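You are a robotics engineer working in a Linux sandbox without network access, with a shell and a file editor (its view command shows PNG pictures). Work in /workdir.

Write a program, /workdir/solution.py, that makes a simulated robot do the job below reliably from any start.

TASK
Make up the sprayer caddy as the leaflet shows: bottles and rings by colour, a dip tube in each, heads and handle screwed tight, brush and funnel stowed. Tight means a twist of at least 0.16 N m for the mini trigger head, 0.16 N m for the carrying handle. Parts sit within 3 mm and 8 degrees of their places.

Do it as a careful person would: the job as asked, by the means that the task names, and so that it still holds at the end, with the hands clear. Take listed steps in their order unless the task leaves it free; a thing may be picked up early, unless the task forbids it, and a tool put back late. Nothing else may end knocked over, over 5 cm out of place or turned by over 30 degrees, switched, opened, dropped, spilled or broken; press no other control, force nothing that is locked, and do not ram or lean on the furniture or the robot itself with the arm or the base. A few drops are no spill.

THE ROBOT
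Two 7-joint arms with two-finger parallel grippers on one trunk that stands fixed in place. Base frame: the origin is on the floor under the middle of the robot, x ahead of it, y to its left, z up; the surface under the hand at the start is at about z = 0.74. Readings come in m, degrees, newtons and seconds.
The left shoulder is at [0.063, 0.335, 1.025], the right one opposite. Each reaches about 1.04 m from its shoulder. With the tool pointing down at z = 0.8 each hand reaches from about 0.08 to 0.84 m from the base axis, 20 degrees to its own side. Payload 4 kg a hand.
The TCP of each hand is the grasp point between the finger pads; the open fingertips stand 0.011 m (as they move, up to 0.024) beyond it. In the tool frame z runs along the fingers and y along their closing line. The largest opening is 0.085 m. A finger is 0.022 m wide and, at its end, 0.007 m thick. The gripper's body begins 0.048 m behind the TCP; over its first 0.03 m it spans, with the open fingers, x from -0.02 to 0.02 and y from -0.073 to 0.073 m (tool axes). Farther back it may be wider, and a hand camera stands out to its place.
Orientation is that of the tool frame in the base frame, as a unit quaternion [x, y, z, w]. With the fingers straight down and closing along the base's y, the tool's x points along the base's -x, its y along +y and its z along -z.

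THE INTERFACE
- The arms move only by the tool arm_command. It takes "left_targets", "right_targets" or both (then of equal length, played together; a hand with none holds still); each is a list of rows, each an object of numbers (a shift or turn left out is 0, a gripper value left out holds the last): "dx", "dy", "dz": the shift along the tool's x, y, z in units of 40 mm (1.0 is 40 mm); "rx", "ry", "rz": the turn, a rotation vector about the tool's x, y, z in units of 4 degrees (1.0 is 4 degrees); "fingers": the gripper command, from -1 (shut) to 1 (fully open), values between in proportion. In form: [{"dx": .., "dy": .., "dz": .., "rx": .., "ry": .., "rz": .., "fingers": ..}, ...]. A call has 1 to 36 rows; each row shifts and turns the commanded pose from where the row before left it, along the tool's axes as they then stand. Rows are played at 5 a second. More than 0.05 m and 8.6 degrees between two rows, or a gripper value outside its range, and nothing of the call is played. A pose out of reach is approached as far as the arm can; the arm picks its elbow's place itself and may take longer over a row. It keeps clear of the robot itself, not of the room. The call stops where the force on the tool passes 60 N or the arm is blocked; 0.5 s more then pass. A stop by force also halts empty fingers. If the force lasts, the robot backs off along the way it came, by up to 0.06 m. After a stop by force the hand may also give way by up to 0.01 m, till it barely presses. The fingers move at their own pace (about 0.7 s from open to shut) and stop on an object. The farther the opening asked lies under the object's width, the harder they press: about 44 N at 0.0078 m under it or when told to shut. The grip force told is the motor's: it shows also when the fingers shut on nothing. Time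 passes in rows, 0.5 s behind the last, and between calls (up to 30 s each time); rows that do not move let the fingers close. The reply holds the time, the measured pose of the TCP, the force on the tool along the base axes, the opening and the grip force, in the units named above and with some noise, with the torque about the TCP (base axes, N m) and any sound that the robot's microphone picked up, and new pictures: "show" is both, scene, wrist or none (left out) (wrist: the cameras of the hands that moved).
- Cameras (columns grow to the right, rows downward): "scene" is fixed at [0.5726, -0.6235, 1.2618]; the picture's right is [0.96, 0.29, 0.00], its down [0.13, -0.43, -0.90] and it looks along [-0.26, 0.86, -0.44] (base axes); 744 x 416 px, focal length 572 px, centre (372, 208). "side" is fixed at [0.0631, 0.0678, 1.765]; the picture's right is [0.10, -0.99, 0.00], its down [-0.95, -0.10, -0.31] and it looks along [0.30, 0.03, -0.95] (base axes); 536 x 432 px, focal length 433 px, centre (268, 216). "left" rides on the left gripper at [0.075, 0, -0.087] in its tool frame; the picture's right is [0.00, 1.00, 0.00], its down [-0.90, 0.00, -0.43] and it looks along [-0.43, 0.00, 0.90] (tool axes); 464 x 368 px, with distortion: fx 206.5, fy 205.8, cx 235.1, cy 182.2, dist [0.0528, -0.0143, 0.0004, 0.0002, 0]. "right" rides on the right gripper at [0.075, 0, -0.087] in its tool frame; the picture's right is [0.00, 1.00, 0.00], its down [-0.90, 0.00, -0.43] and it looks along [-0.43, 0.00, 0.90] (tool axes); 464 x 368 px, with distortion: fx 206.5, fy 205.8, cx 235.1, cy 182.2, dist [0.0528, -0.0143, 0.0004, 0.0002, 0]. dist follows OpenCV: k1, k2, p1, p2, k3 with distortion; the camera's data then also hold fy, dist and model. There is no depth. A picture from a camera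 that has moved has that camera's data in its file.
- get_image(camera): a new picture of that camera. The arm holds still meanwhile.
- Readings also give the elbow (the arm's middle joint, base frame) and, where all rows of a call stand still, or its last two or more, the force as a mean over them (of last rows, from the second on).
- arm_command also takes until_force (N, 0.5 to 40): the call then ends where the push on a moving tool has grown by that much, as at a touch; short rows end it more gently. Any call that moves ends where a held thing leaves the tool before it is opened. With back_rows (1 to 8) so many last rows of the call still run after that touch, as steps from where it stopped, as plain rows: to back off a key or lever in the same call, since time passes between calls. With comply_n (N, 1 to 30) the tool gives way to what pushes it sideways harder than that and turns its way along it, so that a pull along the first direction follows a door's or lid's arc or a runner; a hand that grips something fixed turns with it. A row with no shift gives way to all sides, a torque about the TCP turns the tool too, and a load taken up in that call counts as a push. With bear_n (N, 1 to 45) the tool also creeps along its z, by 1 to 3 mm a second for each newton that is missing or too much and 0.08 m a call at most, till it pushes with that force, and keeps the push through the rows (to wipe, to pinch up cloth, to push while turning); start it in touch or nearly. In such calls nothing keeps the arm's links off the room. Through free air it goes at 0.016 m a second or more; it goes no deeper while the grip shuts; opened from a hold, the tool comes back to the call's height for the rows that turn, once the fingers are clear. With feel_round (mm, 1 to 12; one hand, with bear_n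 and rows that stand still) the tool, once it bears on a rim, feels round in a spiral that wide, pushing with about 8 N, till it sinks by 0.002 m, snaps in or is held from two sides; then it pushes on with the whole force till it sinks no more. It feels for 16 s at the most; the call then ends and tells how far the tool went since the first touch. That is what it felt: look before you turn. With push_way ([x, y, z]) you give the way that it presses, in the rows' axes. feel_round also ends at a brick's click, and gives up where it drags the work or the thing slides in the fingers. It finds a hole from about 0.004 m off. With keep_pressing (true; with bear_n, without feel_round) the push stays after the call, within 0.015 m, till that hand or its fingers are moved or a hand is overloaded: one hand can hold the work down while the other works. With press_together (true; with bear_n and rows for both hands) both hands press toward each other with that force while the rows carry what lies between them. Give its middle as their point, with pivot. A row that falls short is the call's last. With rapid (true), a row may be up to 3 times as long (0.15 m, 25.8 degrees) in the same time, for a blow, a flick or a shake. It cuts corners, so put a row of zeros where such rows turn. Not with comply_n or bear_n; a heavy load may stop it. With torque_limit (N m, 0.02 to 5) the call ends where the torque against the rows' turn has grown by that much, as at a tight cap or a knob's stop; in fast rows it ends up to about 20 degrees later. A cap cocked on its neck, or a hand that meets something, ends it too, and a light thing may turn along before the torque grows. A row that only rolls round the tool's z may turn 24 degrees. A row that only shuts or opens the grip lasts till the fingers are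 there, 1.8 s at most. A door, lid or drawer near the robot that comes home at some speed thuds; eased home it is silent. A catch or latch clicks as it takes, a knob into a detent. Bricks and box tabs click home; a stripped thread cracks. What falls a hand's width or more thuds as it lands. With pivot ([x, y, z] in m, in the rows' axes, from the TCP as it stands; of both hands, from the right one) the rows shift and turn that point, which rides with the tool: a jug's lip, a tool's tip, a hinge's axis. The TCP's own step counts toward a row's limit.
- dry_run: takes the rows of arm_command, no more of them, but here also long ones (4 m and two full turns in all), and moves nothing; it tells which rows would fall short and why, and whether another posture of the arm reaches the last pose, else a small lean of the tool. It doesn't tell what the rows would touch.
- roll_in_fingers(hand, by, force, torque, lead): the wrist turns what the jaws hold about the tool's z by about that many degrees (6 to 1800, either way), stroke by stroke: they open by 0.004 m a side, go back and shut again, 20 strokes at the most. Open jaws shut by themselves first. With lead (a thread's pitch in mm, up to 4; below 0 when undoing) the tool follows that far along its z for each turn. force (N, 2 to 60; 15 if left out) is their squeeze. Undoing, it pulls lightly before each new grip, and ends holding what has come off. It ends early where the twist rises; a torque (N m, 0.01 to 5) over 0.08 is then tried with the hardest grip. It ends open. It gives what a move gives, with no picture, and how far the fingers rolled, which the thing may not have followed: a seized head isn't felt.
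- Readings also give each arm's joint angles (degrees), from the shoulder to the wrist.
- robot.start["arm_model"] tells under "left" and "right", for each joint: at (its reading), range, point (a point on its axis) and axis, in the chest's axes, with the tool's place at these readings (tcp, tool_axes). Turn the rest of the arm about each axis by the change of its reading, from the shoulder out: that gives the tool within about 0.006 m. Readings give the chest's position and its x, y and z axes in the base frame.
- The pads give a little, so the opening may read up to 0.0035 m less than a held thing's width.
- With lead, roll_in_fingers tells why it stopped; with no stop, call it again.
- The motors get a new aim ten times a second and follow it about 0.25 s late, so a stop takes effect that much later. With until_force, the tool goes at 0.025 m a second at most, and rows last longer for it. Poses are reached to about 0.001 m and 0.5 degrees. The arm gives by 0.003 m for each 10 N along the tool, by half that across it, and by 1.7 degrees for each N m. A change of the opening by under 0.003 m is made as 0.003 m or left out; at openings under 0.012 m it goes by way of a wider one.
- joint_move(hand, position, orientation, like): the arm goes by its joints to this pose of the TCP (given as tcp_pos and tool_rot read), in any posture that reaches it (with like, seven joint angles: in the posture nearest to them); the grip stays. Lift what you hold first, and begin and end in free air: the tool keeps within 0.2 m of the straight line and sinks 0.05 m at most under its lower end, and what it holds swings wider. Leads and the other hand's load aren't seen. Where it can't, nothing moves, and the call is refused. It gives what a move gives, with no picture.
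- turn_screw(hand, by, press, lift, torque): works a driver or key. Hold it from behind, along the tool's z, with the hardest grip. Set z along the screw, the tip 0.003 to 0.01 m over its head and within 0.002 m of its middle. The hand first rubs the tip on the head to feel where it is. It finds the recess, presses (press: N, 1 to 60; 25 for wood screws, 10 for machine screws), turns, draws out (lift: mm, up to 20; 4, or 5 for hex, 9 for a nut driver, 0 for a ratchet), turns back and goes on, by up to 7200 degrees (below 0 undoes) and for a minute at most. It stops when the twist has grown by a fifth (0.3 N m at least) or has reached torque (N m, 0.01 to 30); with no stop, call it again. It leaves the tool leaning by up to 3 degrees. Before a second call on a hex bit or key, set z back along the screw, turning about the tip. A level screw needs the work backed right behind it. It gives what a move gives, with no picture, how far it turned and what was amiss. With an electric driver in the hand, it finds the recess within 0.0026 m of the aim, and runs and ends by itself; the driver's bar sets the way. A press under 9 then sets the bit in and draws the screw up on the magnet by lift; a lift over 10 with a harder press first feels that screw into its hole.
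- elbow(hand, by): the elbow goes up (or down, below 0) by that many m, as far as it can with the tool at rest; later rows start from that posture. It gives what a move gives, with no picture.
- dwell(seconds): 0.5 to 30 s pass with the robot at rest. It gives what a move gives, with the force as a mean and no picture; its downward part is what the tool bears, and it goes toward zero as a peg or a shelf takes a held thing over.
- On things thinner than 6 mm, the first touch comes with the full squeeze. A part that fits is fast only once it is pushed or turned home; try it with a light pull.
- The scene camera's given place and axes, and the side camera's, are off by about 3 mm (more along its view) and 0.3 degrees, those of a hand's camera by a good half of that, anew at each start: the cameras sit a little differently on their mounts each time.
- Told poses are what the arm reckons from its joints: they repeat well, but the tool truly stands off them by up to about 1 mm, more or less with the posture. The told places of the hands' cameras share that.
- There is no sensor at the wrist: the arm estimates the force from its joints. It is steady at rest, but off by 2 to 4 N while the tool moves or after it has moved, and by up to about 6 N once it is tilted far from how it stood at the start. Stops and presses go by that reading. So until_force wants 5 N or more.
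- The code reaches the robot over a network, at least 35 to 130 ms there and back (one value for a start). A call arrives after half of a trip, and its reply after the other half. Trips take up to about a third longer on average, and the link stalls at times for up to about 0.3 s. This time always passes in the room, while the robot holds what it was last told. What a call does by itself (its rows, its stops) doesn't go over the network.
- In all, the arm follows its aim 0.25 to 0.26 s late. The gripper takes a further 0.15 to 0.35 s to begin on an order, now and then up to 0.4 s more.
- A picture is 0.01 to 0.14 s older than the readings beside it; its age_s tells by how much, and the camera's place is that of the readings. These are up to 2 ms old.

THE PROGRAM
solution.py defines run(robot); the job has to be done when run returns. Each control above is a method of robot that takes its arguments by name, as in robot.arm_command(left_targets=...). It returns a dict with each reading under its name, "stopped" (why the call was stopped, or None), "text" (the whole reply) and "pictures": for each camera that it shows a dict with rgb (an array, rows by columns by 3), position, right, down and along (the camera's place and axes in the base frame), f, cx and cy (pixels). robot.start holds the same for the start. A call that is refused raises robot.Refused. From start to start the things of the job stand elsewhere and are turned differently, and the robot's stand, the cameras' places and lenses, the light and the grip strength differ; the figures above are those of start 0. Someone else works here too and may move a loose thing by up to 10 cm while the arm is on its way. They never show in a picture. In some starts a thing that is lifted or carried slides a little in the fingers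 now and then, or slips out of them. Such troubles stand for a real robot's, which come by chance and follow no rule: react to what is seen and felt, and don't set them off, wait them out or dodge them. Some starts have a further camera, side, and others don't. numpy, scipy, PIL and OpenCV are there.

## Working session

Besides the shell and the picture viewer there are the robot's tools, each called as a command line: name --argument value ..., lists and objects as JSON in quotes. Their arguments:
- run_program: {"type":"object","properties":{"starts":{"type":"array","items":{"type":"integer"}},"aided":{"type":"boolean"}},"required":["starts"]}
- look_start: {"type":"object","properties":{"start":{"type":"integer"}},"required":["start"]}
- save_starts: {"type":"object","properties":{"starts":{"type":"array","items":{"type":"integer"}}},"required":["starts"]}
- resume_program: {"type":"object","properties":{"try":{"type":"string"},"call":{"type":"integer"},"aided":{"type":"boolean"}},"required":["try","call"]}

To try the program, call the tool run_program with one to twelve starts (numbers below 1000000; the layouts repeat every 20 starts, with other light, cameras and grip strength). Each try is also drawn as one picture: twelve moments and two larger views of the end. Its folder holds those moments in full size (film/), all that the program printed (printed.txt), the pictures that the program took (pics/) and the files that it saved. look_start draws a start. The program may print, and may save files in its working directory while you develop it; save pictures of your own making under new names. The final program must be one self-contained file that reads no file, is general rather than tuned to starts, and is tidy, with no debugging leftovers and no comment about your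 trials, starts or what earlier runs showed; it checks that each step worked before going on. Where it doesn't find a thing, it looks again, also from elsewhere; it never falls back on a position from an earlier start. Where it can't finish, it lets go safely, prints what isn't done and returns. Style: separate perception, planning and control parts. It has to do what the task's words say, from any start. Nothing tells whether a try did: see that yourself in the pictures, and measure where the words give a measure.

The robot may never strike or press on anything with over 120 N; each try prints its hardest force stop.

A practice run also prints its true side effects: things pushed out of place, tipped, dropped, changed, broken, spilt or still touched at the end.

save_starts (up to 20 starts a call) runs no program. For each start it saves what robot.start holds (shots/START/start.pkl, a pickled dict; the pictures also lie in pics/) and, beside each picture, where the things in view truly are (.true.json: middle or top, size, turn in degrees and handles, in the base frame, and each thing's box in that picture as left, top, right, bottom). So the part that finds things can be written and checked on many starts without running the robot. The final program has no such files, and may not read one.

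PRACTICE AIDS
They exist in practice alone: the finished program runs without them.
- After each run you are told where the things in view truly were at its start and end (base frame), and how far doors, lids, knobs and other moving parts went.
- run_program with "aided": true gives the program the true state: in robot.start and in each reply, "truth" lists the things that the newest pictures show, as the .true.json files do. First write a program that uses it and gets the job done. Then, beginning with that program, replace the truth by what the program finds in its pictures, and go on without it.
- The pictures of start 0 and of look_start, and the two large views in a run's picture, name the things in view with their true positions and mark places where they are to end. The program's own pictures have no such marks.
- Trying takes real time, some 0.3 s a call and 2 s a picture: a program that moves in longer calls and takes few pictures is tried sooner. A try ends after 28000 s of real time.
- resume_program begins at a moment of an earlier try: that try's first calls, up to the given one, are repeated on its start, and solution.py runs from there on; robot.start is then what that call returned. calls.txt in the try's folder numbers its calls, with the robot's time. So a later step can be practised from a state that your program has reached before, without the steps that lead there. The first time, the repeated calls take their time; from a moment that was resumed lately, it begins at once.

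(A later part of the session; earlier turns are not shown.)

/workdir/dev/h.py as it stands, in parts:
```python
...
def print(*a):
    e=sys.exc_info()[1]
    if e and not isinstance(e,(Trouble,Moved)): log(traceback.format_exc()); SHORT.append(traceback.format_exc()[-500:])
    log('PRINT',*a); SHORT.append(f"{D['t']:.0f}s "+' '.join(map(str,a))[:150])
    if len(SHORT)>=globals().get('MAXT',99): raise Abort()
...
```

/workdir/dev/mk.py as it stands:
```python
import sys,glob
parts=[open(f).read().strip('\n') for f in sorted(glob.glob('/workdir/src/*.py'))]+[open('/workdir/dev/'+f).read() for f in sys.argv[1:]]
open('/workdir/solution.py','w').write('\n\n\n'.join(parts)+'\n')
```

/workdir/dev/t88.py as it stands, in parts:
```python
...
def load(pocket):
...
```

```bash
cd /workdir && python3 dev/mk.py && cat dev/exp2.py && ls runs | tail -30 && for f in 90 91 92 93; do echo "== t$f"; cat dev/t$f.py | head -40; done
```

```text
RESUME=None; MAXT=30; NOSIDE=False
ONLY=lambda x: x.kind in('bottle','ring','tube','head')
def setup(j):
    for x in j.scene.slots:
        if (x.kind=='ring' and x.pocket in('green',)) or (x.kind=='tube' and x.pocket in('green','red')): x.done=True
def _risen(self,slot,view,rise):
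    ring, evidence = self.slot("ring", slot.pocket).part or self.slot("bottle", slot.pocket).part, Evidence([view], self.others(*self.resting))
    low, high = (evidence.match(ring, shifted(ring.pose, height * Z)[None])[0][0] for height in (0, rise))
    return high > low
Scene.has_risen=_risen
def tru(self,slot,hand,axis,tag):
    b=self.body; r=b.robot.get_image(camera=hand); out={}
    for t in D['truth']:
        k=t['name'].split()[-1]
        if k=='caddy' or np.linalg.norm(np.array(t['centre'][:2])-axis[:2])<.025: out[k]=(t['centre'],t.get('yaw'),t.get('tilt'),t.get('foot_top_z'))
    log('TRU',repr((tag,slot.pocket,round(slot.wound,1),b.twist(hand),b.opening(hand),b.push(hand),round(heading(b.tool(hand)[:3,0]),1),round(b.tool(hand)[2,3],4),out)))
_wind=Hands.wind
def _w(self,slot,hand,axis,*a,**k):
    if slot.wound==0: tru(self,slot,hand,axis,'start')
    _wind(self,slot,hand,axis,*a,**k); tru(self,slot,hand,axis,'wind')
Hands.wind=_w
_tighten=Hands.tighten
def _probe(self,slot,hand,axis):
    _tighten(self,slot,hand,axis); b=self.body
    def step(deg,n,tag):
        aim,before=b.aims[hand],heading(b.tool(hand)[:3,0])
        b.play(hand,[shifted(turned(aim,Z,-deg,axis),-slot.fit.thread*deg/slot.fit.winding*Z)],still=3,bear_n=n)
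        a=wrap(before-heading(b.tool(hand)[:3,0])); slot.wound+=a; slot.spin-=a; tru(self,slot,hand,axis,tag); return b.twist(hand)
    log('PROBE',slot.pocket,f'{slot.wound:.0f}')
    if slot.pocket=='blue':
        b.play(hand,[],still=6,bear_n=38); tw=[]
        while len(tw)<7 and sum(tw[-2:])<1.6: tw.append(step(4,38,'hard'))
        b.play(hand,[],still=6,bear_n=18)
    for k in range(9): step(-4,18,'back')
Hands.tighten=_probe
032_start48
032_start49
032_start50
032_start51
032_start52
032_start53
032_start56
033_start57
033_start58
033_start59
033_start60
034_start45
034_start46
034_start47
034_start49
034_start50
034_start51
034_start57
034_start58
034_start59
035_start41
035_start42
035_start44
035_start46
035_start47
035_start49
035_start50
035_start51
035_start57
035_start59
== t90
from t88 import *
for pocket in ('green','red','yellow','blue'):
  for s,seq in load(pocket):
    if not any('head' in r[8] for r in seq): continue
    o0=seq[0][8]
    print(pocket,s,' '.join(f"{r[2]:.0f}:{r[8]['head'][3][0]*1000-800:.0f}/{r[8]['head'][0][2]*1000-800:.0f}/{r[8]['head'][3][1]*1000-800:.0f}:b{r[8]['bottle'][3][0]*1000-700:.0f}:t{r[8]['head'][2]}:s{wrap(r[8]['head'][1]-r[6]):.0f}" for r in seq if 'head' in r[8] and r[0]!='back'))
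== t91
from t88 import *
for pocket in ('red','yellow','blue'):
  for s,seq in load(pocket):
    w=[r for r in seq if r[0] in('wind','start')]; end=w[-1][2]
    def off(rs):
        rs=[r for r in rs if 'ring' in r[8] and 'bottle' in r[8]]
        return np.mean([np.array(r[8]['ring'][0])-r[8]['bottle'][0] for r in rs],axis=0)[:2].__mul__(1000).round(1) if rs else None
    def offt(rs):
        rs=[r for r in rs if 'ring' in r[8] and 'tube' in r[8]]
        return np.mean([np.array(r[8]['ring'][0])-r[8]['tube'][0] for r in rs],axis=0)[:2].__mul__(1000).round(1) if rs else None
    o=w[0][8]
    print(pocket,s,f'{end:.0f}',off([r for r in w if r[2]<685]),off([r for r in seq if r[2]>=685]),offt([r for r in seq if r[2]>=685]),'ring-bottle yaw',wrap(o['ring'][1]-o['bottle'][1]),(o['ring'][1]-o['bottle'][1])%30,(o['ring'][1]-o['bottle'][1])%22.5,'head-ring',(w[0][6]-o['ring'][1])%30,'bottle-caddy',wrap(o['bottle'][1]-o['caddy'][1]))
== t92
import sys; sys.path.insert(0,'/workdir/dev')
from cp import *
import re
R=[]
for d in sorted(glob.glob('/workdir/runs/03[01235]_start*')):
    L=open(d+'/log.txt').read().split('\n'); cur=None; rec={}; 
    for k,l in enumerate(L):
        m=re.search(r' FIT (\w+) at the (\w+) pocket (\w+) tilt (\d+)',l)
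        if m: cur=(m.group(1),m.group(2)); rec[cur]=dict(views=[],hand=m.group(3),tilt=int(m.group(4)),inn=False)
        elif ' FIT ' in l or ' TAKE ' in l: cur=None
        if cur:
            r=rec[cur]
            m=re.search(r'recheck caddy .* v(\d+)',l)
            if m and not r['inn']: r['views'].append(int(m.group(1)))
            m=re.search(r' in: \w+ (\w+) calls (\d+) d\[([^\]]*)\] r\[([^\]]*)\]',l)
            if m:
                r['inn']=True; r['calls']=int(m.group(2)); r['d']=np.array(m.group(3).split(),float); r['r']=np.array(m.group(4).split(),float)
                mm=[re.search(r'F \[([-\d., ]+)\]',x) for x in L[k-3:k]]; r['F']=np.array([x for x in mm if x][-1].group(1).split(','),float)
            m=re.search(r'tight head from (-?\d+) turned (\d+)',l)
            if m: r['turned']=int(m.group(2))
    want={v for r in rec.values() for v in r['views']}; V=load_views(d.split('/')[-1],want)
    for p in POCKETS:
        h=rec.get(('head',p)); 
        if not h or 'turned' not in h or ('ring',p) not in rec: continue
        out=dict(run=d[-11:],pocket=p,turned=h['turned'],head=h,ring=rec[('ring',p)],tube=rec.get(('tube',p)),bottle=rec.get(('bottle',p)))
        for stage in('tube','head'):
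            r=rec.get((stage,p))
            if not r: continue
            vs=[V[i] for i in r['views'] if i in V]
            if not vs: continue
            things=vs[-1].things; b=[t for t in things if t.kind=='bottle' and t.colour==p][0]
            st=[t for t in things if t.kind in('bottle','ring','tube') and not t.hand and np.linalg.norm(t.pose[:2,3]-b.pose[:2,3])<.01]
            old=[t.pose.copy() for t in st]
            fit_edges([Unknown(t,(1.2,1.2,.3),(.01,.01,1.5)) for t in st],vs,things,blurs=FINE)
            out[stage+'_off']={t.kind:(t.pose[:2,3]-o[:2,3])*1000 for t,o in zip(st,old)}
            for t,o in zip(st,old): t.pose=o
        R.append(out)
pickle.dump(R,open('rings.pkl','wb')); print(len(R))
== t93
import pickle,numpy as np
from scipy.stats import mannwhitneyu
np.set_printoptions(precision=2,suppress=True,linewidth=200)
R=[r for r in pickle.load(open('rings.pkl','rb')) if r['tube'] and 708<r['turned']<765 and 'head_off' in r and 'tube_off' in r]
late=np.array([r['turned']>730 for r in R]); print(len(R),late.mean())
n=np.linalg.norm
F=dict(
 ring_off_tubestage=lambda r:n(r['tube_off']['ring']-r['tube_off']['bottle']),
 ring_off_headstage=lambda r:n(r['head_off']['ring']-r['head_off']['bottle']),
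 ring_tube=lambda r:n(r['head_off']['ring']-r['head_off']['tube']),
 tube_off=lambda r:n(r['head_off']['tube']-r['head_off']['bottle']),
 bottle_off=lambda r:n(r['head_off']['bottle']),
 ringF=lambda r:r['ring']['F'][2], ringFxy=lambda r:n(r['ring']['F'][:2]), ringdz=lambda r:r['ring']['d'][2], ringcalls=lambda r:r['ring']['calls'], ringtilt=lambda r:r['ring']['tilt'],
 tubeF=lambda r:r['tube']['F'][2], tubedz=lambda r:r['tube']['d'][2], tubecalls=lambda r:r['tube']['calls'], tubetilt=lambda r:r['tube']['tilt'],
 headF=lambda r:r['head']['F'][2], headdz=lambda r:r['head']['d'][2], headcalls=lambda r:r['head']['calls'], headtilt=lambda r:r['head']['tilt'], headFxy=lambda r:n(r['head']['F'][:2]),
 headhand=lambda r:r['head']['hand']=='left', ringhand=lambda r:r['ring']['hand']=='left')
for k,f in F.items():
    x=np.array([f(r) for r in R],float); print(f"{k:20s} early",np.percentile(x[~late],[10,50,90]),'late',np.percentile(x[late],[10,50,90]),f"p {mannwhitneyu(x[late],x[~late]).pvalue:.3f}")
for p in('green','yellow','red','blue'): print(p,np.mean([l for l,r in zip(late,R) if r['pocket']==p]))
import collections
c=collections.defaultdict(str)
for l,r in zip(late,R): c[r['run']]+='L' if l else 'e'
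print(dict(c))
```

```bash
cd /workdir && cat src/b2_parts.py
```

```text
POCKETS = dict(green=(50, -50), yellow=(-50, -50), red=(50, 50), blue=(-50, 50))     # in the caddy, mm
BRUSH_HOLE, FUNNEL_HOLE = (0, 66), (0, -64)
PEGS = (-94.5, -31.5, 31.5, 94.5)                                                     # along the peg board, mm
RACK_PLACES = dict(funnel=[(0, 0, 8)], brush=[(50, 0, 8)], tube=[(x, 0, 10) for x in (90, 126, 162, 198)])


def disc(radius, height, tone=None, at=(0, 0)):
    return Solid(lathe((radius, height - 0.1), (radius, height + 0.1)) + [*at, 0], tone)


def caddy_shape(_):
    top = (34.8, 35.0)
    marks = [disc(6.4, 34.9, "dark", BRUSH_HOLE), disc(5, 34.9, "dark", FUNNEL_HOLE)]
    for colour, (x, y) in POCKETS.items():
        marks += [Solid(box((x - 21.7, x + 21.7), (y - 21.7, y + 21.7), top), "dark"),
                  Solid(box(np.sign(x) * np.array([75, 84.1]), (y - 20, y + 20), top), colour),
                  Solid(box((x - 20, x + 20), np.sign(y) * np.array([75, 84.1]), top), colour)]
    return Shape([Solid(slab(88, 88, 12, 0, 34.9)), Solid(lathe((3.8, 35), (3.8, 53.5), sides=12))], marks, 9)


def bottle_shape(colour):
    body = np.vstack([slab(19.5, 19.5, 4.5, 0), slab(21, 21, 5, 1.5, 72), lathe((15.3, 77.6))])
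    return Shape([Solid(body, "milky"), Solid(lathe((9.7, 77.6), (9.7, 101)), "milky")],
                 [Solid(slab(21.15, 21.15, 5, 35, 66), colour), disc(7.5, 101)], 8)


def ring_shape(colour):
    return Shape([Solid(lathe((16, 0), (16, 9), sides=32), colour)], [disc(10.8, 0), disc(10.8, 9)], 3.5)


def tube_shape(_):
    return Shape([Solid(lathe((6, 86), (5.8, 97), (5, 98)), "white"), Solid(lathe((9.6, 84.9), (9.6, 86.3)), "white"),
                  Solid(lathe((6.1, 72), (6.5, 77), (6.5, 84.9)), "white"),
                  Solid(lathe((2.1, 10), (2.1, 72), sides=12), "white"),
                  Solid(lathe((2.6, 0), (4.1, 3), (4.1, 10), sides=16), "blue")], spacing=3.5)


def brush_shape(_):
    return Shape([Solid(lathe((5.9, 0), (5.9, 64)), "teal"), Solid(lathe((7.5, 64), (7.5, 100)))],
                 [disc(7.3, 100, "white")], 4.5)


def funnel_shape(_):
    return Shape([Solid(lathe((4.2, 0), (4.3, 32.4), sides=16), "orange"),
                  Solid(lathe((4.3, 32.4), (22, 54.7), (22, 64), sides=32), "orange")], [disc(20.6, 64, "orange")])


def head_shape(_):
    """The collar's opening is at the origin; the nozzle points along x."""
    body = mirrored((-10.4, 6.5, 28.6), (-12.3, 6.5, 36.8), (-5.3, 6.5, 43.1), (24.5, 6.1, 41.5), (24.5, 6.1, 36.4),
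                    (11.5, 6.5, 30))
    nozzle = lathe((5.2, 25), (5.2, 33.5), (4.2, 34.5), sides=16)[:, ::-1] + [0, 0, 38.6]
    trigger = mirrored((17.7, 4.6, 28.2), (24.1, 4.6, 31.5), (30, 4.6, 9.3), (26.4, 4.6, 9.3))
    seam = [disc(13, 13), disc(12.15, 14)]      # both sides of the dark gap over the collar
    return Shape([Solid(lathe((13.8, 0), (13.8, 12.5), (13.3, 13)), "white"), Solid(lathe((12.1, 13), (12.1, 25.5)), "white"),
                  Solid(rounded(body, 2.7), "white"), Solid(nozzle, "black"), Solid(trigger, "black")],
                 [disc(10.5, 0), *seam], 4.5)


def handle_shape(_):
    """The foot is at the origin; the bar lies along x."""
    return Shape([Solid(lathe((19, 0), (19, 5), sides=32), "black"), Solid(lathe((9.5, 5), (7, 30)), "black"),
                  Solid(lathe((7, 30), (7, 134)), "black"),
                  Solid(rounded(box((-27.8, 27.8), (-3.9, 3.9), (137, 145.8)), 4.2), "black")], [disc(4.5, 0)], 6)


def rack_shape(_):
    wide = (-25, 25)
    blocks = [box((-26.5, 222), (-35, 35), (0, 8)), box((-26.5, 69.5), wide, (8, 30.5)),
              box((69.5, 222), wide, (85, 94.6)), box((69.5, 77), wide, (8, 85)), box((214.5, 222), wide, (8, 85))]
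    return Shape([Solid(block, "wood") for block in blocks], spacing=14)


def board_shape(_):
    pegs = [Solid(lathe((8.7, 10), (8.7, 20), sides=16) + [x, 0, 0], "wood") for x in PEGS]
    return Shape([Solid(box((-119.5, 119.5), (-25, 25), (0, 10)), "wood")] + pegs, spacing=10)


def leaflet_shape(_):
    """The middle of the lower edge is at the origin; the card leans back along x."""
    def patch(corners, proud, tone):
        flat = np.array([(depth, across, up) for across, up in corners for depth in (-proud, 2)], float)
        return Solid(flat @ turn(Y, 27).T + [0, 0, 2], tone)

    prints = [[(-94, 12), (-163, 12), (-163, 81), (-94, 81)], [(39, 28), (18, 84), (-8, 86), (-33, 50), (-12, 12)],
              [(169, 205), (143, 244), (88, 231), (114, 186)]]
    return Shape([patch(itertools.product((-200, 200), (0, 298)), 0, "pale")],
                 [patch(corners, 0.2, "print") for corners in prints], 20)


def neighbours_shape(_):
    """Room that is left to the next work place, in the rack's frame."""
    return Shape([Solid(box((60, 450), (-300, -70), (0, 125))), Solid(box((330, 600), (-500, -170), (0, 300)))])


def unseen_shape(_):
    """Room that is kept clear of until the table has been looked at."""
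    return Shape([Solid(box((200, 700), (-500, 700), (0, 125))), Solid(box((700, 1000), (-500, 700), (0, 300)))])


@dataclass(frozen=True)
class Kind:
    build: callable
    turns: int          # how many turns about its z axis leave it looking the same; 0 for a round thing
    ups: tuple          # its own directions that point up in the ways it comes to rest
    steady: int = 1     # how many of these, from the first on, are fit for setting it down


KINDS = dict(
    unseen=Kind(unseen_shape, 1, (Z,)),
    neighbours=Kind(neighbours_shape, 1, (Z,)),
    caddy=Kind(caddy_shape, 1, (Z,)),
    rack=Kind(rack_shape, 1, (Z,)),
    board=Kind(board_shape, 2, (Z,)),
    leaflet=Kind(leaflet_shape, 1, (Z,)),
    bottle=Kind(bottle_shape, 4, (Z, X), 2),
    ring=Kind(ring_shape, 0, (Z,)),
    tube=Kind(tube_shape, 0, (unit([1, 0, 0.07]),)),
    brush=Kind(brush_shape, 0, (unit([1, 0, 0.025]), Z, -Z)),
    funnel=Kind(funnel_shape, 0, (unit([1, 0, 0.32]), -Z, Z, unit([1, 0, 0.8]), unit([1, 0, 2])), 2),
    handle=Kind(handle_shape, 2, (Z, unit([0, 1, -0.08])), 2),
    head=Kind(head_shape, 1, (Z, unit([0, 1, -0.1]), unit([0, -1, -0.1]), *spread_directions(28)), 3))


@lru_cache(maxsize=None)
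def shape_of(kind, colour=None):
    return KINDS[kind].build(colour)


def make(kind, place, colour=None):
    return Thing(kind, shape_of(kind, colour), place, colour)


@lru_cache(maxsize=1)
def made_up_shape(parts):
    """The caddy with parts in it, each given by its kind, colour, place and spin. Only the colour codes keep their tones."""
    solids, marks = [], []
    for kind, colour, place, spin in (("caddy", None, (0, 0, 0), 0), *parts):
        shape = shape_of(kind, colour)
        for face in shape.faces:
            corners = carry(pose(place, turn(Z, spin)), face.corners) / MM
            (solids if face in shape.solids else marks).append(Solid(corners, face.tone if colour or kind == "caddy" else None))
    return Shape(solids, marks, 9)


@dataclass(frozen=True)
class Fit:
    """How a kind of part goes into its place."""
    height: float           # of its origin over that of the bottle or caddy, when it has been set in
    depth: float            # how far it goes in from the mouth
    slack: float = 6 * MM   # nothing can hold it up this near to the end of that way
    thread: float = 0.0     # how much farther a thread draws it down
    winding: float = 0.0    # and the angle that this takes
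    slide: float = 0.0      # the last of the way, which it slides by itself where a hand has no room
    taps: int = 7           # how often it may be tried at the mouth before its seat in the fingers is in doubt
    heading: float = 0.0    # its turn against the caddy in the leaflet
    hardly_shows: bool = False      # whether, once it is in, pictures cannot tell it from the empty place


ON_BOTTLE = ("ring", "tube", "head")
FITS = dict(bottle=Fit(6 * MM, 29 * MM),
            ring=Fit(78 * MM, 23 * MM, taps=3),
            tube=Fit(16.6 * MM, 84.5 * MM, taps=5, hardly_shows=True),
            head=Fit(96 * MM, 19 * MM, 4.4 * MM, 6 * MM, 720, taps=13, heading=180),
            handle=Fit(41.5 * MM, 14 * MM, 7 * MM, 3.75 * MM, 1080),
            funnel=Fit(6 * MM, 29 * MM, slide=10 * MM),
            brush=Fit(6 * MM, 29 * MM, slide=12 * MM))


@dataclass(eq=False)
class Slot:
    """A place in the made-up caddy."""
    kind: str
    pocket: str = None
    part: Thing = None      # what has been put there
    spin: float = 0.0       # the part's turn against the leaflet's
    wound: float = 0.0      # how far it has been turned along its thread
    tried: bool = False     # whether a part has been held over its mouth, and so may have dropped in
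    done: bool = False
    failures: float = 0.0

    @property
    def fit(self):
        return FITS[self.kind]

    @property
    def colour(self):
        return self.pocket if self.kind in ("bottle", "ring") else None

    @property
    def height(self):
        return self.fit.height + FITS["bottle"].height * (self.kind in ON_BOTTLE)

    @property
    def turns(self):
        """How many turns of the part fit the slot; 0 for any. A screwed part that keeps failing may point anywhere."""
        return 0 if self.fit.thread and self.failures >= 5 else KINDS[self.kind].turns

    @property
    def to_go(self):
        """The turn that is left to the end of the thread."""
        return self.fit.winding - self.wound

    @property
    def sunk(self):
        """How far the thread has drawn the part down."""
        return self.fit.thread and self.fit.thread * min(1.0, round(self.wound / self.fit.winding, 1))

    @property
    def spot(self):
        return np.array(POCKETS.get(self.pocket) or dict(brush=BRUSH_HOLE, funnel=FUNNEL_HOLE).get(self.kind, (0, 0))) * MM

    @property
    def name(self):
        return f"{self.kind} at the {self.pocket} pocket" if self.pocket else self.kind


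# The hand, in its tool frame.

WIDEST = 0.085
CAMERA = pose([0.075, 0, -0.0874], turn(Y, -25.45) @ turn(Z, 90))


def fingertip(opening):
    """How far the fingertips stand beyond the TCP; they swing forward as the fingers close."""
    return np.sqrt(0.0575 ** 2 - (opening / 2 - 0.0057) ** 2) - 0.033


def pinch_point(opening):
    """The point about which a held part turns when it slides in the fingers."""
    return (fingertip(opening) - 5 * MM) * Z


@lru_cache(maxsize=8)
def pads_shape(opening):
    """The finger ends as the hand's own camera sees them."""
    tip, inner = fingertip(opening) / MM, opening / MM / 2 + 0.8
    arc = [(6.2 + 5.2 * np.cos(a), tip - 5.2 + 5.2 * np.sin(a)) for a in np.radians([0, 30, 60, 90])]
    outline = [(side * x, z) for side in (1, -1) for x, z in [(11.4, tip - 37.8)] + arc]
    rubber, plate = (np.array([(x, inner + y, z) for x, z in outline for y in ys]) for ys in ((0, 0.9), (0.9, 6)))
    back = np.array([(x, inner + y, tip - z) for x in (-8.2, 8.2) for y, z in ((6, 7), (12.1, 11), (12.1, 37.8), (6, 37.8))])
    return Shape([Solid(points * [1, side, 1], tone) for side in (1, -1)
                  for points, tone in ((rubber, "dark"), (plate, None), (back, "dark"))])


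@lru_cache(maxsize=24)
def hand_shape(opening, whole=True):
    """Fingers, links and palm; the whole hand also has the camera, its fittings, the wrist and a margin round the links."""
    tip, inner = fingertip(opening) / MM, opening / MM / 2
    crank = 0.8 * (1 - opening / WIDEST)
    knee = (30.6 + 31.5 * np.cos(crank) + 4.1 * np.sin(crank), -83.5 + 31.5 * np.sin(crank) - 4.1 * np.cos(crank))

    def link(start, end, radius, half):
        return np.vstack([lathe((radius, -half), (radius, half), sides=8)[:, [2, 0, 1]] + [0, *joint]
                          for joint in (start, end)])

    knuckle, heel = (inner + 8, tip - 44.5), (inner + 25.5, tip - 51)
    finger = [box((-11, 11), (inner, inner + 7.2), (tip - 37.5, tip)),
              np.vstack([box((-8, 8), [inner + 7.2], (tip - 44, tip - 6.5)), box((-8, 8), [inner + 13], (tip - 44, tip - 11))]),
              link(knuckle, heel, 7, 13.5), link(heel, knee, *((9, 13.5) if whole else (7, 7))),
              link((30.6, -83.5), knee, *((10, 13.5) if whole else (8, 8))),
              link((13.2, -77.5), knuckle, 6, 19.5)]
    blocks = [points * [1, side, 1] for points in finger for side in (1, -1)]
    blocks.append(np.vstack([box((-18, 18), (-20, 20), [-48]), box((-30, 30), (-42, 42), (-75, -100))]))
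    if whole:
        blocks += [lathe((41, -100), (47, -160), (47, -290), sides=12), box((-57, -30), (-16, 16), (-83, -127)),
                   mirrored((66, 14, -92), (84, 14, -83), (98, 14, -110), (81, 14, -121), (40, 8, -125)),
                   box((40, 92), (-46, 46), (-150, -185))]
    return Shape([Solid(points, "black") for points in blocks])
```

```bash
cd /workdir/dev && cat t88.py; cat t89.py | head -20; python3 - <<'E'
from t88 import *
for pocket in ('green','red'):
  for s,seq in load(pocket):
    if not any('head' in r[8] for r in seq): continue
    print(pocket,s,' '.join(f"{'<' if r[0]=='back' else ''}{r[2]:.0f}:{r[3]:.2f}:{(r[7]-seq[0][7])*1000:.1f}" for r in seq if r[2]>640 or r[0]=='back'))
E
```

```text
import glob,re,numpy as np,sys,ast
wrap=lambda a:(a+180)%360-180
def load(pocket):
    for d in sorted(glob.glob('/workdir/runs/035_start*')):
        seq=[]
        for l in open(d+'/log.txt'):
            if ' TRU ' in l:
                r=eval(l.split(' TRU ',1)[1])
                if r[1]==pocket:
                    if r[0]=='start': seq=[]
                    seq.append(r)
        yield d[-2:],seq
if __name__=='__main__':
  for s,seq in load(sys.argv[1]):
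    if len(sys.argv)>2 and s not in sys.argv[2:]: continue
    print('==',s)
    o0=seq[0][8]; h0=seq[0][6]
    for tag,p,w,tw,op,F,hd,z,o in seq:
        if 0<w<640: continue
        def y(k): return f"{wrap(o[k][1]-o0[k][1]):4.0f}" if k in o and k in o0 else '   -'
        def ft(k): return f"{o[k][3][0]*1000:.0f}-{o[k][3][1]*1000:.0f}/t{o[k][2]}" if k in o else '-'
        print(f"{tag:5s} {w:6.1f} tw{tw:5.2f} op{op*1000:.1f} F{F:3.0f} hand{wrap(hd-h0):4.0f} head{y('head')} bottle{y('bottle')} ring{y('ring')} tube{y('tube')} caddy{y('caddy')} | {ft('head')} {ft('ring')} {ft('bottle')} {ft('tube')}")
from t88 import *
for pocket in sys.argv[1:]:
  print('=====',pocket)
  for s,seq in load(pocket):
    o0=seq[0][8]; base=np.median([r[3] for r in seq if 640<r[2]<695 and r[0]=='wind']); out=[]; last=''
    for tag,p,w,tw,op,F,hd,z,o in seq:
        if w<695 and tag!='back': continue
        b=wrap(o['bottle'][1]-o0['bottle'][1]) if 'bottle' in o and 'bottle' in o0 else 0
        t=f"[{wrap(o['tube'][1]-o0['tube'][1])-b:.0f}]" if 'tube' in o and 'tube' in o0 else ''
        if tag!=last: out.append('|'+tag); last=tag
        out.append(f"{w+b:.0f}:{(tw-base)*100:.0f}"+("'"*int(round((op-seq[0][4])/.0003)))+t)
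    print(s,' '.join(out))
green 42 660:0.11:-7.8 670:0.26:-8.4 674:-0.06:-8.5 684:0.05:-9.3 694:0.24:-9.5 698:0.12:-9.7 708:0.21:-9.7 712:0.13:-9.9 716:0.02:-9.9 720:0.18:-10.0 723:0.19:-10.0 727:0.79:-10.1 <724:0.30:-10.1 <720:-0.02:-10.2 <716:-0.08:-10.2 <713:-0.30:-10.2 <708:-0.25:-10.1 <704:-0.17:-10.1 <700:-0.07:-10.1 <696:0.12:-10.1 <692:0.01:-9.8
green 46 660:0.03:-6.6 670:-0.03:-6.8 680:-0.01:-6.9 690:-0.05:-8.3 700:0.10:-8.2 710:0.00:-8.3 713:0.16:-8.5 718:0.15:-8.6 721:0.23:-8.7 725:0.48:-8.8 728:0.80:-9.3 <725:0.35:-9.8 <722:-0.05:-10.0 <718:-0.13:-10.2 <714:-0.21:-10.2 <711:-0.29:-10.2 <706:-0.23:-10.3 <702:-0.18:-10.3 <698:-0.10:-10.3 <694:-0.16:-10.5
green 50 660:0.12:-9.1 670:0.06:-9.9 679:0.07:-10.6 689:0.11:-10.7 699:0.08:-10.8 709:0.20:-10.9 713:0.14:-11.0 717:0.26:-11.0 721:0.20:-11.1 724:0.78:-11.2 <721:0.04:-11.2 <717:-0.04:-11.3 <714:-0.13:-11.2 <710:-0.19:-11.2 <706:-0.10:-11.1 <702:-0.15:-11.1 <697:-0.11:-11.1 <693:-0.12:-11.0 <689:0.01:-11.0
green 51 660:0.05:-7.1 670:0.06:-7.3 680:0.08:-8.0 690:0.13:-8.2 700:0.08:-8.3 710:0.27:-8.4 714:0.18:-8.5 718:0.24:-8.5 722:0.14:-8.5 725:0.60:-8.7 728:0.99:-9.0 <725:0.58:-9.1 <722:0.04:-9.3 <719:0.03:-9.3 <715:0.06:-9.3 <710:-0.09:-9.2 <706:-0.01:-9.3 <702:-0.18:-9.3 <698:-0.14:-9.3 <694:-0.02:-9.2
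```

```bash
cd /workdir/dev && python3 t91.py | cut -c1-200; python3 t93.py
```

```text
red 41 787 [ 0.3 -0.4] [-0.4  0.1] None ring-bottle yaw 179.0 29.0 21.5 head-ring 1.7000000000000028 bottle-caddy 0.0
red 42 811 [ 0.6 -0.4] [ 0.1 -0.9] None ring-bottle yaw -34.0 26.0 11.0 head-ring 4.400000000000006 bottle-caddy 90.0
red 44 782 [ 0.9 -0.9] [ 1.  -0.9] None ring-bottle yaw 144.0 24.0 9.0 head-ring 7.700000000000003 bottle-caddy 90.0
red 46 729 [-0.6 -0.9] [-0.4  0. ] None ring-bottle yaw 155.0 5.0 20.0 head-ring 25.0 bottle-caddy -180.0
red 47 741 [0.8 0. ] [0.9 0. ] None ring-bottle yaw -93.0 27.0 19.5 head-ring 3.700000000000003 bottle-caddy -180.0
red 49 733 [0.3 0.3] [0.2 0.1] None ring-bottle yaw -79.0 11.0 11.0 head-ring 18.900000000000006 bottle-caddy -90.0
red 50 760 [ 0.7 -0.4] [ 1.  -0.4] None ring-bottle yaw 46.0 16.0 1.0 head-ring 14.099999999999994 bottle-caddy -180.0
red 51 729 [0. 0.] [ 0.2 -0.4] None ring-bottle yaw -76.0 14.0 14.0 head-ring 15.300000000000011 bottle-caddy 0.0
red 57 741 [0.9 0. ] [0.9 0.8] None ring-bottle yaw 179.0 29.0 21.5 head-ring 0.9000000000000057 bottle-caddy 90.0
red 59 729 [ 0.1 -0.3] [0.1 0. ] None ring-bottle yaw -167.0 13.0 13.0 head-ring 16.299999999999997 bottle-caddy 0.0
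yellow 41 745 [1.4 0. ] [0.9 0. ] [ 0.2 -0.3] ring-bottle yaw -178.0 2.0 2.0 head-ring 28.0 bottle-caddy -89.0
yellow 42 741 [0.3 0.1] [ 0.2 -0.3] [-0.4 -0.3] ring-bottle yaw -82.0 8.0 8.0 head-ring 21.899999999999977 bottle-caddy 0.0
yellow 44 741 [1.1 0. ] [ 1.  -0.1] [0.3 0. ] ring-bottle yaw 16.0 16.0 16.0 head-ring 15.300000000000011 bottle-caddy -180.0
yellow 46 745 [1.1 0. ] [0.9 0.7] [0.1 0. ] ring-bottle yaw -8.0 22.0 14.5 head-ring 8.299999999999997 bottle-caddy -180.0
yellow 47 749 [ 0.  -1.1] [-0.1 -1.3] [-0.1 -0.6] ring-bottle yaw 91.0 1.0 1.0 head-ring 28.700000000000003 bottle-caddy 90.0
yellow 49 745 [ 1.  -0.6] [ 1.  -0.6] [0.6 0.1] ring-bottle yaw -58.0 2.0 9.5 head-ring 28.30000000000001 bottle-caddy 90.0
yellow 50 721 [0.6 0.4] [0.9 0.7] [0.  0.7] ring-bottle yaw -179.0 1.0 1.0 head-ring 28.900000000000006 bottle-caddy -90.0
yellow 51 749 [-1.   0.1] [-0.9  0. ] [-0.8 -0. ] ring-bottle yaw -35.0 25.0 10.0 head-ring 4.699999999999989 bottle-caddy 0.0
yellow 57 745 [0.4 0. ] [0.5 0.3] [ 0.4 -0.2] ring-bottle yaw -19.0 11.0 3.5 head-ring 19.0 bottle-caddy -90.0
yellow 59 721 [1.  0.3] [0.9 0.1] [0.1 0. ] ring-bottle yaw -172.0 8.0 8.0 head-ring 21.799999999999997 bottle-caddy 0.0
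blue 41 721 [0.6 0.1] [0.3 0.6] [0.6 0.7] ring-bottle yaw -99.0 21.0 13.5 head-ring 9.700000000000003 bottle-caddy -90.0
blue 42 721 [0.3 0.9] [0.1 0.9] [-0.3  0.2] ring-bottle yaw 151.0 1.0 16.0 head-ring 29.099999999999994 bottle-caddy -180.0
blue 44 721 [0. 0.] [0.5 0. ] [0.5 0. ] ring-bottle yaw 0.0 0.0 0.0 head-ring 0.20000000000000284 bottle-caddy 90.0
blue 46 753 [ 0.3 -0.7] [ 0.6 -0.9] [ 0.4 -0.8] ring-bottle yaw 137.0 17.0 2.0 head-ring 12.599999999999994 bottle-caddy -180.0
blue 47 749 [-0.6 -0.1] [-0.2 -0.1] [-0.2  0.8] ring-bottle yaw 131.0 11.0 18.5 head-ring 19.0 bottle-caddy -90.0
blue 49 737 [0.3 0. ] [0.6 0.1] [0.6 0.5] ring-bottle yaw -104.0 16.0 8.5 head-ring 14.800000000000011 bottle-caddy 91.0
blue 50 717 [0.9 0. ] [0.4 0.7] [0.2 0.6] ring-bottle yaw -120.0 0.0 15.0 head-ring 0.5 bottle-caddy -180.0
blue 51 757 [-0.4  0.6] [0.  0.2] [0.1 0.5] ring-bottle yaw -144.0 6.0 13.5 head-ring 24.0 bottle-caddy 90.0
blue 57 741 [ 0.9 -0.3] [ 0.8 -0.1] [ 0.5 -0.9] ring-bottle yaw 177.0 27.0 19.5 head-ring 2.9000000000000057 bottle-caddy 90.0
blue 59 746 [0.1 0.8] [0.2 1. ] [0.5 0.7] ring-bottle yaw 54.0 24.0 9.0 head-ring 5.400000000000006 bottle-caddy 90.0
146 0.6301369863013698
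ring_off_tubestage   early [0.15 0.43 0.81] late [0.26 0.54 0.89] p 0.015
ring_off_headstage   early [0.21 0.49 0.87] late [0.32 0.61 1.04] p 0.006
ring_tube            early [0.33 1.19 1.95] late [0.37 1.14 2.  ] p 0.681
tube_off             early [0.31 1.38 1.85] late [0.5  1.28 2.11] p 0.515
bottle_off           early [0.39 0.72 1.01] late [0.38 0.77 1.05] p 0.241
ringF                early [1.2  4.4  6.27] late [2.01 5.3  6.79] p 0.011
ringFxy              early [0.53 1.3  2.4 ] late [0.6 1.4 3.1] p 0.448
ringdz               early [-0.3  0.1  0.4] late [-0.3  0.   0.3] p 0.211
ringcalls            early [2. 2. 2.] late [2. 2. 2.] p 0.494
ringtilt             early [ 0.  0. 10.] late [ 0.  0. 10.] p 0.291
tubeF                early [0.9  3.85 6.8 ] late [1.21 4.7  6.99] p 0.591
tubedz               early [-0.2   0.5   1.47] late [-0.3   0.45  1.58] p 0.636
tubecalls            early [2. 2. 2.] late [2. 2. 2.] p 1.000
tubetilt             early [11.3 12.  12. ] late [12. 12. 13.] p 0.216
headF                early [-0.71  0.85  2.41] late [-0.09  1.3   2.59] p 0.105
headdz               early [0.03 0.6  1.44] late [-0.09  0.7   1.4 ] p 0.373
headcalls            early [ 2.   2.  22.1] late [ 2.  2. 17.] p 0.731
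headtilt             early [0. 1. 2.] late [0. 1. 3.] p 0.234
headFxy              early [0.61 1.32 2.8 ] late [0.61 1.41 2.86] p 0.830
headhand             early [0. 1. 1.] late [0. 1. 1.] p 0.558
ringhand             early [0. 1. 1.] late [0. 1. 1.] p 0.949
green 0.7352941176470589
yellow 0.6153846153846154
red 0.46875
blue 0.6829268292682927
{'030_start23': 'LLLL', '030_start26': 'LeeL', '030_start30': 'eLLL', '030_start31': 'Leee', '030_start32': 'LLL', '030_start33': 'LLL', '030_start34': 'LLLL', '030_start35': 'eLeL', '030_start36': 'LLeL', '030_start37': 'eLLe', '031_start34': 'LLLL', '031_start35': 'LLee', '031_start37': 'eLLL', '031_start38': 'LLL', '031_start39': 'LLeL', '031_start40': 'LLeL', '031_start41': 'LeLL', '031_start42': 'LeeL', '031_start43': 'LeeL', '031_start44': 'LLL', '032_start45': 'LLLL', '032_start46': 'eeeL', '032_start47': 'eLLe', '032_start48': 'LeLe', '032_start49': 'LLee', '032_start50': 'LLeL', '032_start51': 'LLLL', '032_start52': 'LLeL', '032_start53': 'LLee', '032_start56': 'eLeL', '033_start57': 'eeLe', '033_start58': 'LLeL', '033_start59': 'eeLe', '033_start60': 'LLeL', '035_start41': 'ee', '035_start46': 'eL', '035_start47': 'eL', '035_start49': 'ee', '035_start50': 'e', '035_start51': 'ee', '035_start57': 'eL', '035_start59': 'L'}
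```

```bash
cd /workdir/dev && python3 - <<'E'
from t88 import *
for pocket in ('red',):
  for s,seq in load(pocket):
    print(pocket,s,' '.join(f"{'<' if r[0]=='back' else ''}{r[2]:.0f}:{r[3]*100:.0f}:{(r[7]-seq[0][7])*1000:.1f}" for r in seq if r[2]>670 or r[0]=='back'))
E
grep -n "head at the red\|PROBE red" /workdir/runs/035_start42/log.txt /workdir/runs/035_start41/log.txt /workdir/runs/035_start44/log.txt | cut -c1-200; grep -c . /workdir/runs/035_start42/calls.txt; grep "FIT \|DONE" /workdir/runs/035_start42/log.txt | cut -c1-100
```

```text
red 41 671:7:-6.6 680:9:-6.6 690:-7:-6.9 701:-9:-6.8 710:2:-6.9 715:2:-6.9 719:0:-7.0 723:0:-7.0 726:-6:-7.3 731:-8:-7.3 735:-6:-7.3 738:-2:-7.4 742:2:-7.4 746:10:-7.5 750:9:-7.4 755:23:-7.4 759:11:-7.4 762:0:-7.4 766:3:-7.4 770:8:-7.5 779:41:-7.8 784:35:-8.0 787:46:-8.0 <784:-5:-8.3 <780:-8:-8.4 <777:-8:-8.4 <773:-7:-8.4 <769:-10:-8.4 <765:-7:-8.1 <761:-5:-8.2 <757:-11:-8.2 <752:-8:-8.3
red 42 680:1:-7.3 690:13:-7.4 700:5:-7.7 710:3:-7.8 714:7:-7.8 718:-1:-7.9 722:7:-7.9 726:-3:-8.0 730:-5:-8.0 734:-3:-8.1 738:22:-8.2 742:10:-8.3 746:1:-8.4 750:10:-8.5 754:3:-8.5 758:-9:-8.5 762:-16:-8.5 766:1:-8.6 770:22:-9.2 774:-4:-9.8 784:-9:-11.3 794:3:-11.5 803:25:-11.7 807:50:-11.6 811:73:-11.6 <808:27:-11.7 <804:-15:-11.8 <800:7:-11.7 <796:-2:-11.6 <792:-14:-11.6 <788:-3:-11.6 <784:-5:-11.6 <780:-2:-11.5 <776:-17:-11.5
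red 44 680:-5:-5.7 690:0:-5.8 700:-8:-5.8 710:4:-6.0 714:2:-6.0 718:0:-6.0 721:-8:-6.0 726:-5:-6.0 730:8:-6.1 734:-4:-6.2 738:1:-6.3 742:0:-6.3 746:5:-6.4 750:5:-6.4 754:11:-6.5 758:3:-6.5 762:6:-6.5 766:-6:-6.7 770:-8:-6.7 774:-11:-6.8 782:73:-7.2 <779:14:-7.4 <776:-7:-7.3 <772:-7:-7.2 <768:-8:-7.2 <764:-17:-7.2 <760:-13:-7.2 <756:-9:-7.2 <752:-8:-7.2 <748:-6:-7.2
red 46 680:-12:-8.4 690:-15:-8.5 700:7:-8.5 710:-7:-8.6 714:-6:-8.7 718:-8:-8.7 722:-4:-8.7 725:17:-8.7 729:76:-8.7 <726:-1:-8.7 <722:-13:-8.8 <718:-16:-8.8 <714:1:-8.8 <710:-12:-8.8 <706:-17:-8.7 <702:-26:-8.8 <698:-25:-8.7 <694:-15:-8.6
red 47 680:-7:-8.1 690:-5:-8.2 700:2:-8.4 710:2:-8.5 714:15:-8.4 718:0:-8.8 722:-10:-8.7 726:-4:-8.8 730:-8:-8.9 734:9:-8.8 736:45:-8.8 741:24:-8.8 <738:-13:-8.9 <734:-24:-9.1 <730:-2:-9.0 <726:-16:-9.0 <722:-5:-9.0 <718:-24:-8.9 <714:-28:-9.1 <710:-16:-9.1 <706:-14:-9.0
red 49 680:18:-8.1 690:11:-8.3 699:12:-8.3 710:0:-8.5 714:9:-8.4 717:5:-8.5 721:3:-8.6 725:27:-8.6 729:48:-8.5 733:59:-8.8 <729:11:-9.0 <726:-1:-8.6 <722:-9:-8.6 <718:-2:-8.6 <714:-8:-8.6 <710:1:-8.6 <706:-3:-8.7 <701:-9:-8.6 <698:-1:-8.6
red 50 680:3:-9.2 690:2:-9.3 700:4:-9.4 709:2:-9.6 713:3:-9.6 717:8:-9.7 721:1:-9.7 725:11:-9.7 730:0:-9.8 734:3:-9.8 738:7:-9.9 742:6:-9.9 746:-2:-9.9 749:14:-10.0 754:12:-10.0 757:44:-10.1 760:80:-10.1 <757:20:-9.9 <754:8:-10.1 <750:0:-10.1 <746:-15:-10.0 <742:-6:-10.0 <738:-6:-10.0 <734:-8:-9.9 <730:-10:-9.9 <726:-2:-9.9
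red 51 680:-9:-7.6 690:1:-7.7 700:5:-7.8 710:6:-7.9 714:-1:-7.9 718:29:-8.0 722:12:-8.0 725:51:-8.1 729:49:-8.2 <726:15:-8.4 <722:-10:-8.4 <718:-20:-8.3 <714:-2:-8.3 <710:3:-8.2 <706:2:-8.2 <702:11:-8.2 <698:-1:-8.2 <694:-7:-8.1
red 57 680:7:-7.1 690:10:-7.2 700:11:-7.3 710:9:-7.4 714:3:-7.4 718:4:-7.5 722:4:-7.6 726:5:-7.7 730:4:-7.7 734:12:-7.8 737:56:-7.9 741:48:-8.1 <738:-2:-8.3 <734:8:-8.8 <730:-1:-9.0 <726:10:-8.9 <722:11:-9.0 <718:10:-8.9 <714:4:-8.9 <710:-6:-9.1 <706:-5:-9.1
red 59 670:5:-7.8 680:0:-7.9 690:1:-8.0 700:5:-8.1 710:-12:-8.1 714:-13:-8.1 718:-8:-8.2 722:-5:-8.2 725:39:-8.3 729:67:-8.7 <726:6:-8.9 <722:-6:-9.0 <718:-10:-9.0 <714:1:-8.9 <710:-2:-8.9 <706:2:-8.9 <702:3:-8.8 <698:-8:-8.9 <694:-4:-8.9
/workdir/runs/035_start42/log.txt:987:989s c655 u83 FIT head at the red pocket left tilt 1 w18 at [0.6271 0.1014 0.896 ] cost 0.01 open 0.032 rise 0.025
/workdir/runs/035_start42/log.txt:1149:1117s c745 u87 PROBE red 811
/workdir/runs/035_start42/log.txt:1184:1138s c768 u89  inspect head at the red pocket True m0.02 s0.66 d[ 0.5  0.2 -0.8] r[-0.9  0.9 -0. ]  v208 ov129
/workdir/runs/035_start42/log.txt:1185:1138s c768 u89 DONE head at the red pocket
/workdir/runs/035_start41/log.txt:833:800s c546 u77 FIT head at the red pocket left tilt 0 w18 at [0.6035 0.1807 0.8954] cost 0.00 open 0.032 rise 0.025
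/workdir/runs/035_start41/log.txt:982:914s c631 u82 PROBE red 787
/workdir/runs/035_start41/log.txt:1017:932s c654 u84  inspect head at the red pocket True m-0.14 s0.73 d[ 0.4 -0.8  0.7] r[ 0.9 -0.1 -0. ]  v189 ov115
/workdir/runs/035_start41/log.txt:1018:932s c654 u84 DONE head at the red pocket
/workdir/runs/035_start44/log.txt:926:957s c610 u91 FIT head at the red pocket left tilt 0 w18 at [0.5063 0.2297 0.896 ] cost 0.03 open 0.032 rise 0.025
/workdir/runs/035_start44/log.txt:1068:1071s c692 u95 PROBE red 782
/workdir/runs/035_start44/log.txt:1103:1091s c715 u97  inspect head at the red pocket True m-0.21 s0.66 d[ 1.2 -0.7 -0. ] r[ 1.5 -1.7 -0. ]  v207 ov133
/workdir/runs/035_start44/log.txt:1104:1091s c715 u97 DONE head at the red pocket
897
110s c56 u35 FIT bottle at the green pocket left tilt 0 w42 at [0.5276 0.0828 0.8166] cost 0.01 open
139s c75 u36 DONE bottle at the green pocket
158s c89 u38 FIT bottle at the yellow pocket left tilt 0 w42 at [0.5084 0.1811 0.8163] cost 0.01 ope
183s c107 u40 DONE bottle at the yellow pocket
204s c121 u41 FIT bottle at the red pocket left tilt 0 w42 at [0.6252 0.1022 0.8172] cost 0.00 open 
227s c137 u43 DONE bottle at the red pocket
244s c149 u44 FIT bottle at the blue pocket left tilt 15 w42 at [0.6059 0.2009 0.8189] cost 0.18 ope
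269s c164 u45 DONE bottle at the blue pocket
291s c178 u46 FIT ring at the yellow pocket left tilt 0 w32 at [0.5083 0.1785 0.8494] cost 0.00 open
316s c198 u47 FIT ring at the yellow pocket left tilt 0 w32 at [0.508  0.1781 0.8497] cost 0.02 open
375s c237 u50 FIT ring at the red pocket left tilt 10 w32 at [0.6269 0.0996 0.8519] cost 0.11 open 0
396s c253 u51 DONE ring at the red pocket
416s c266 u52 FIT ring at the blue pocket left tilt 0 w32 at [0.6075 0.1995 0.8498] cost 0.01 open 0
437s c282 u54 DONE ring at the blue pocket
457s c295 u55 FIT ring at the yellow pocket left tilt 1 w32 at [0.5083 0.181  0.8495] cost 0.00 open
477s c310 u56 DONE ring at the yellow pocket
501s c323 u58 FIT tube at the yellow pocket left tilt 12 w12 at [0.5068 0.1809 0.8759] cost 0.26 ope
528s c341 u60 DONE tube at the yellow pocket
547s c354 u62 FIT tube at the blue pocket left tilt 12 w12 at [0.6026 0.1986 0.8767] cost 0.24 open 
574s c372 u63 DONE tube at the blue pocket
629s c404 u66 FIT head at the green pocket left tilt 3 w18 at [0.5261 0.0833 0.8957] cost 0.01 open 
761s c497 u73 DONE head at the green pocket
785s c510 u74 FIT head at the yellow pocket left tilt 0 w18 at [0.5098 0.181  0.8948] cost 0.01 open
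967s c642 u82 DONE head at the yellow pocket
989s c655 u83 FIT head at the red pocket left tilt 1 w18 at [0.6271 0.1014 0.896 ] cost 0.01 open 0.
1138s c768 u89 DONE head at the red pocket
1161s c783 u90 FIT head at the blue pocket left tilt 0 w18 at [0.6155 0.1986 0.8957] cost 0.02 open 
1318s c896 u96 DONE head at the blue pocket
```

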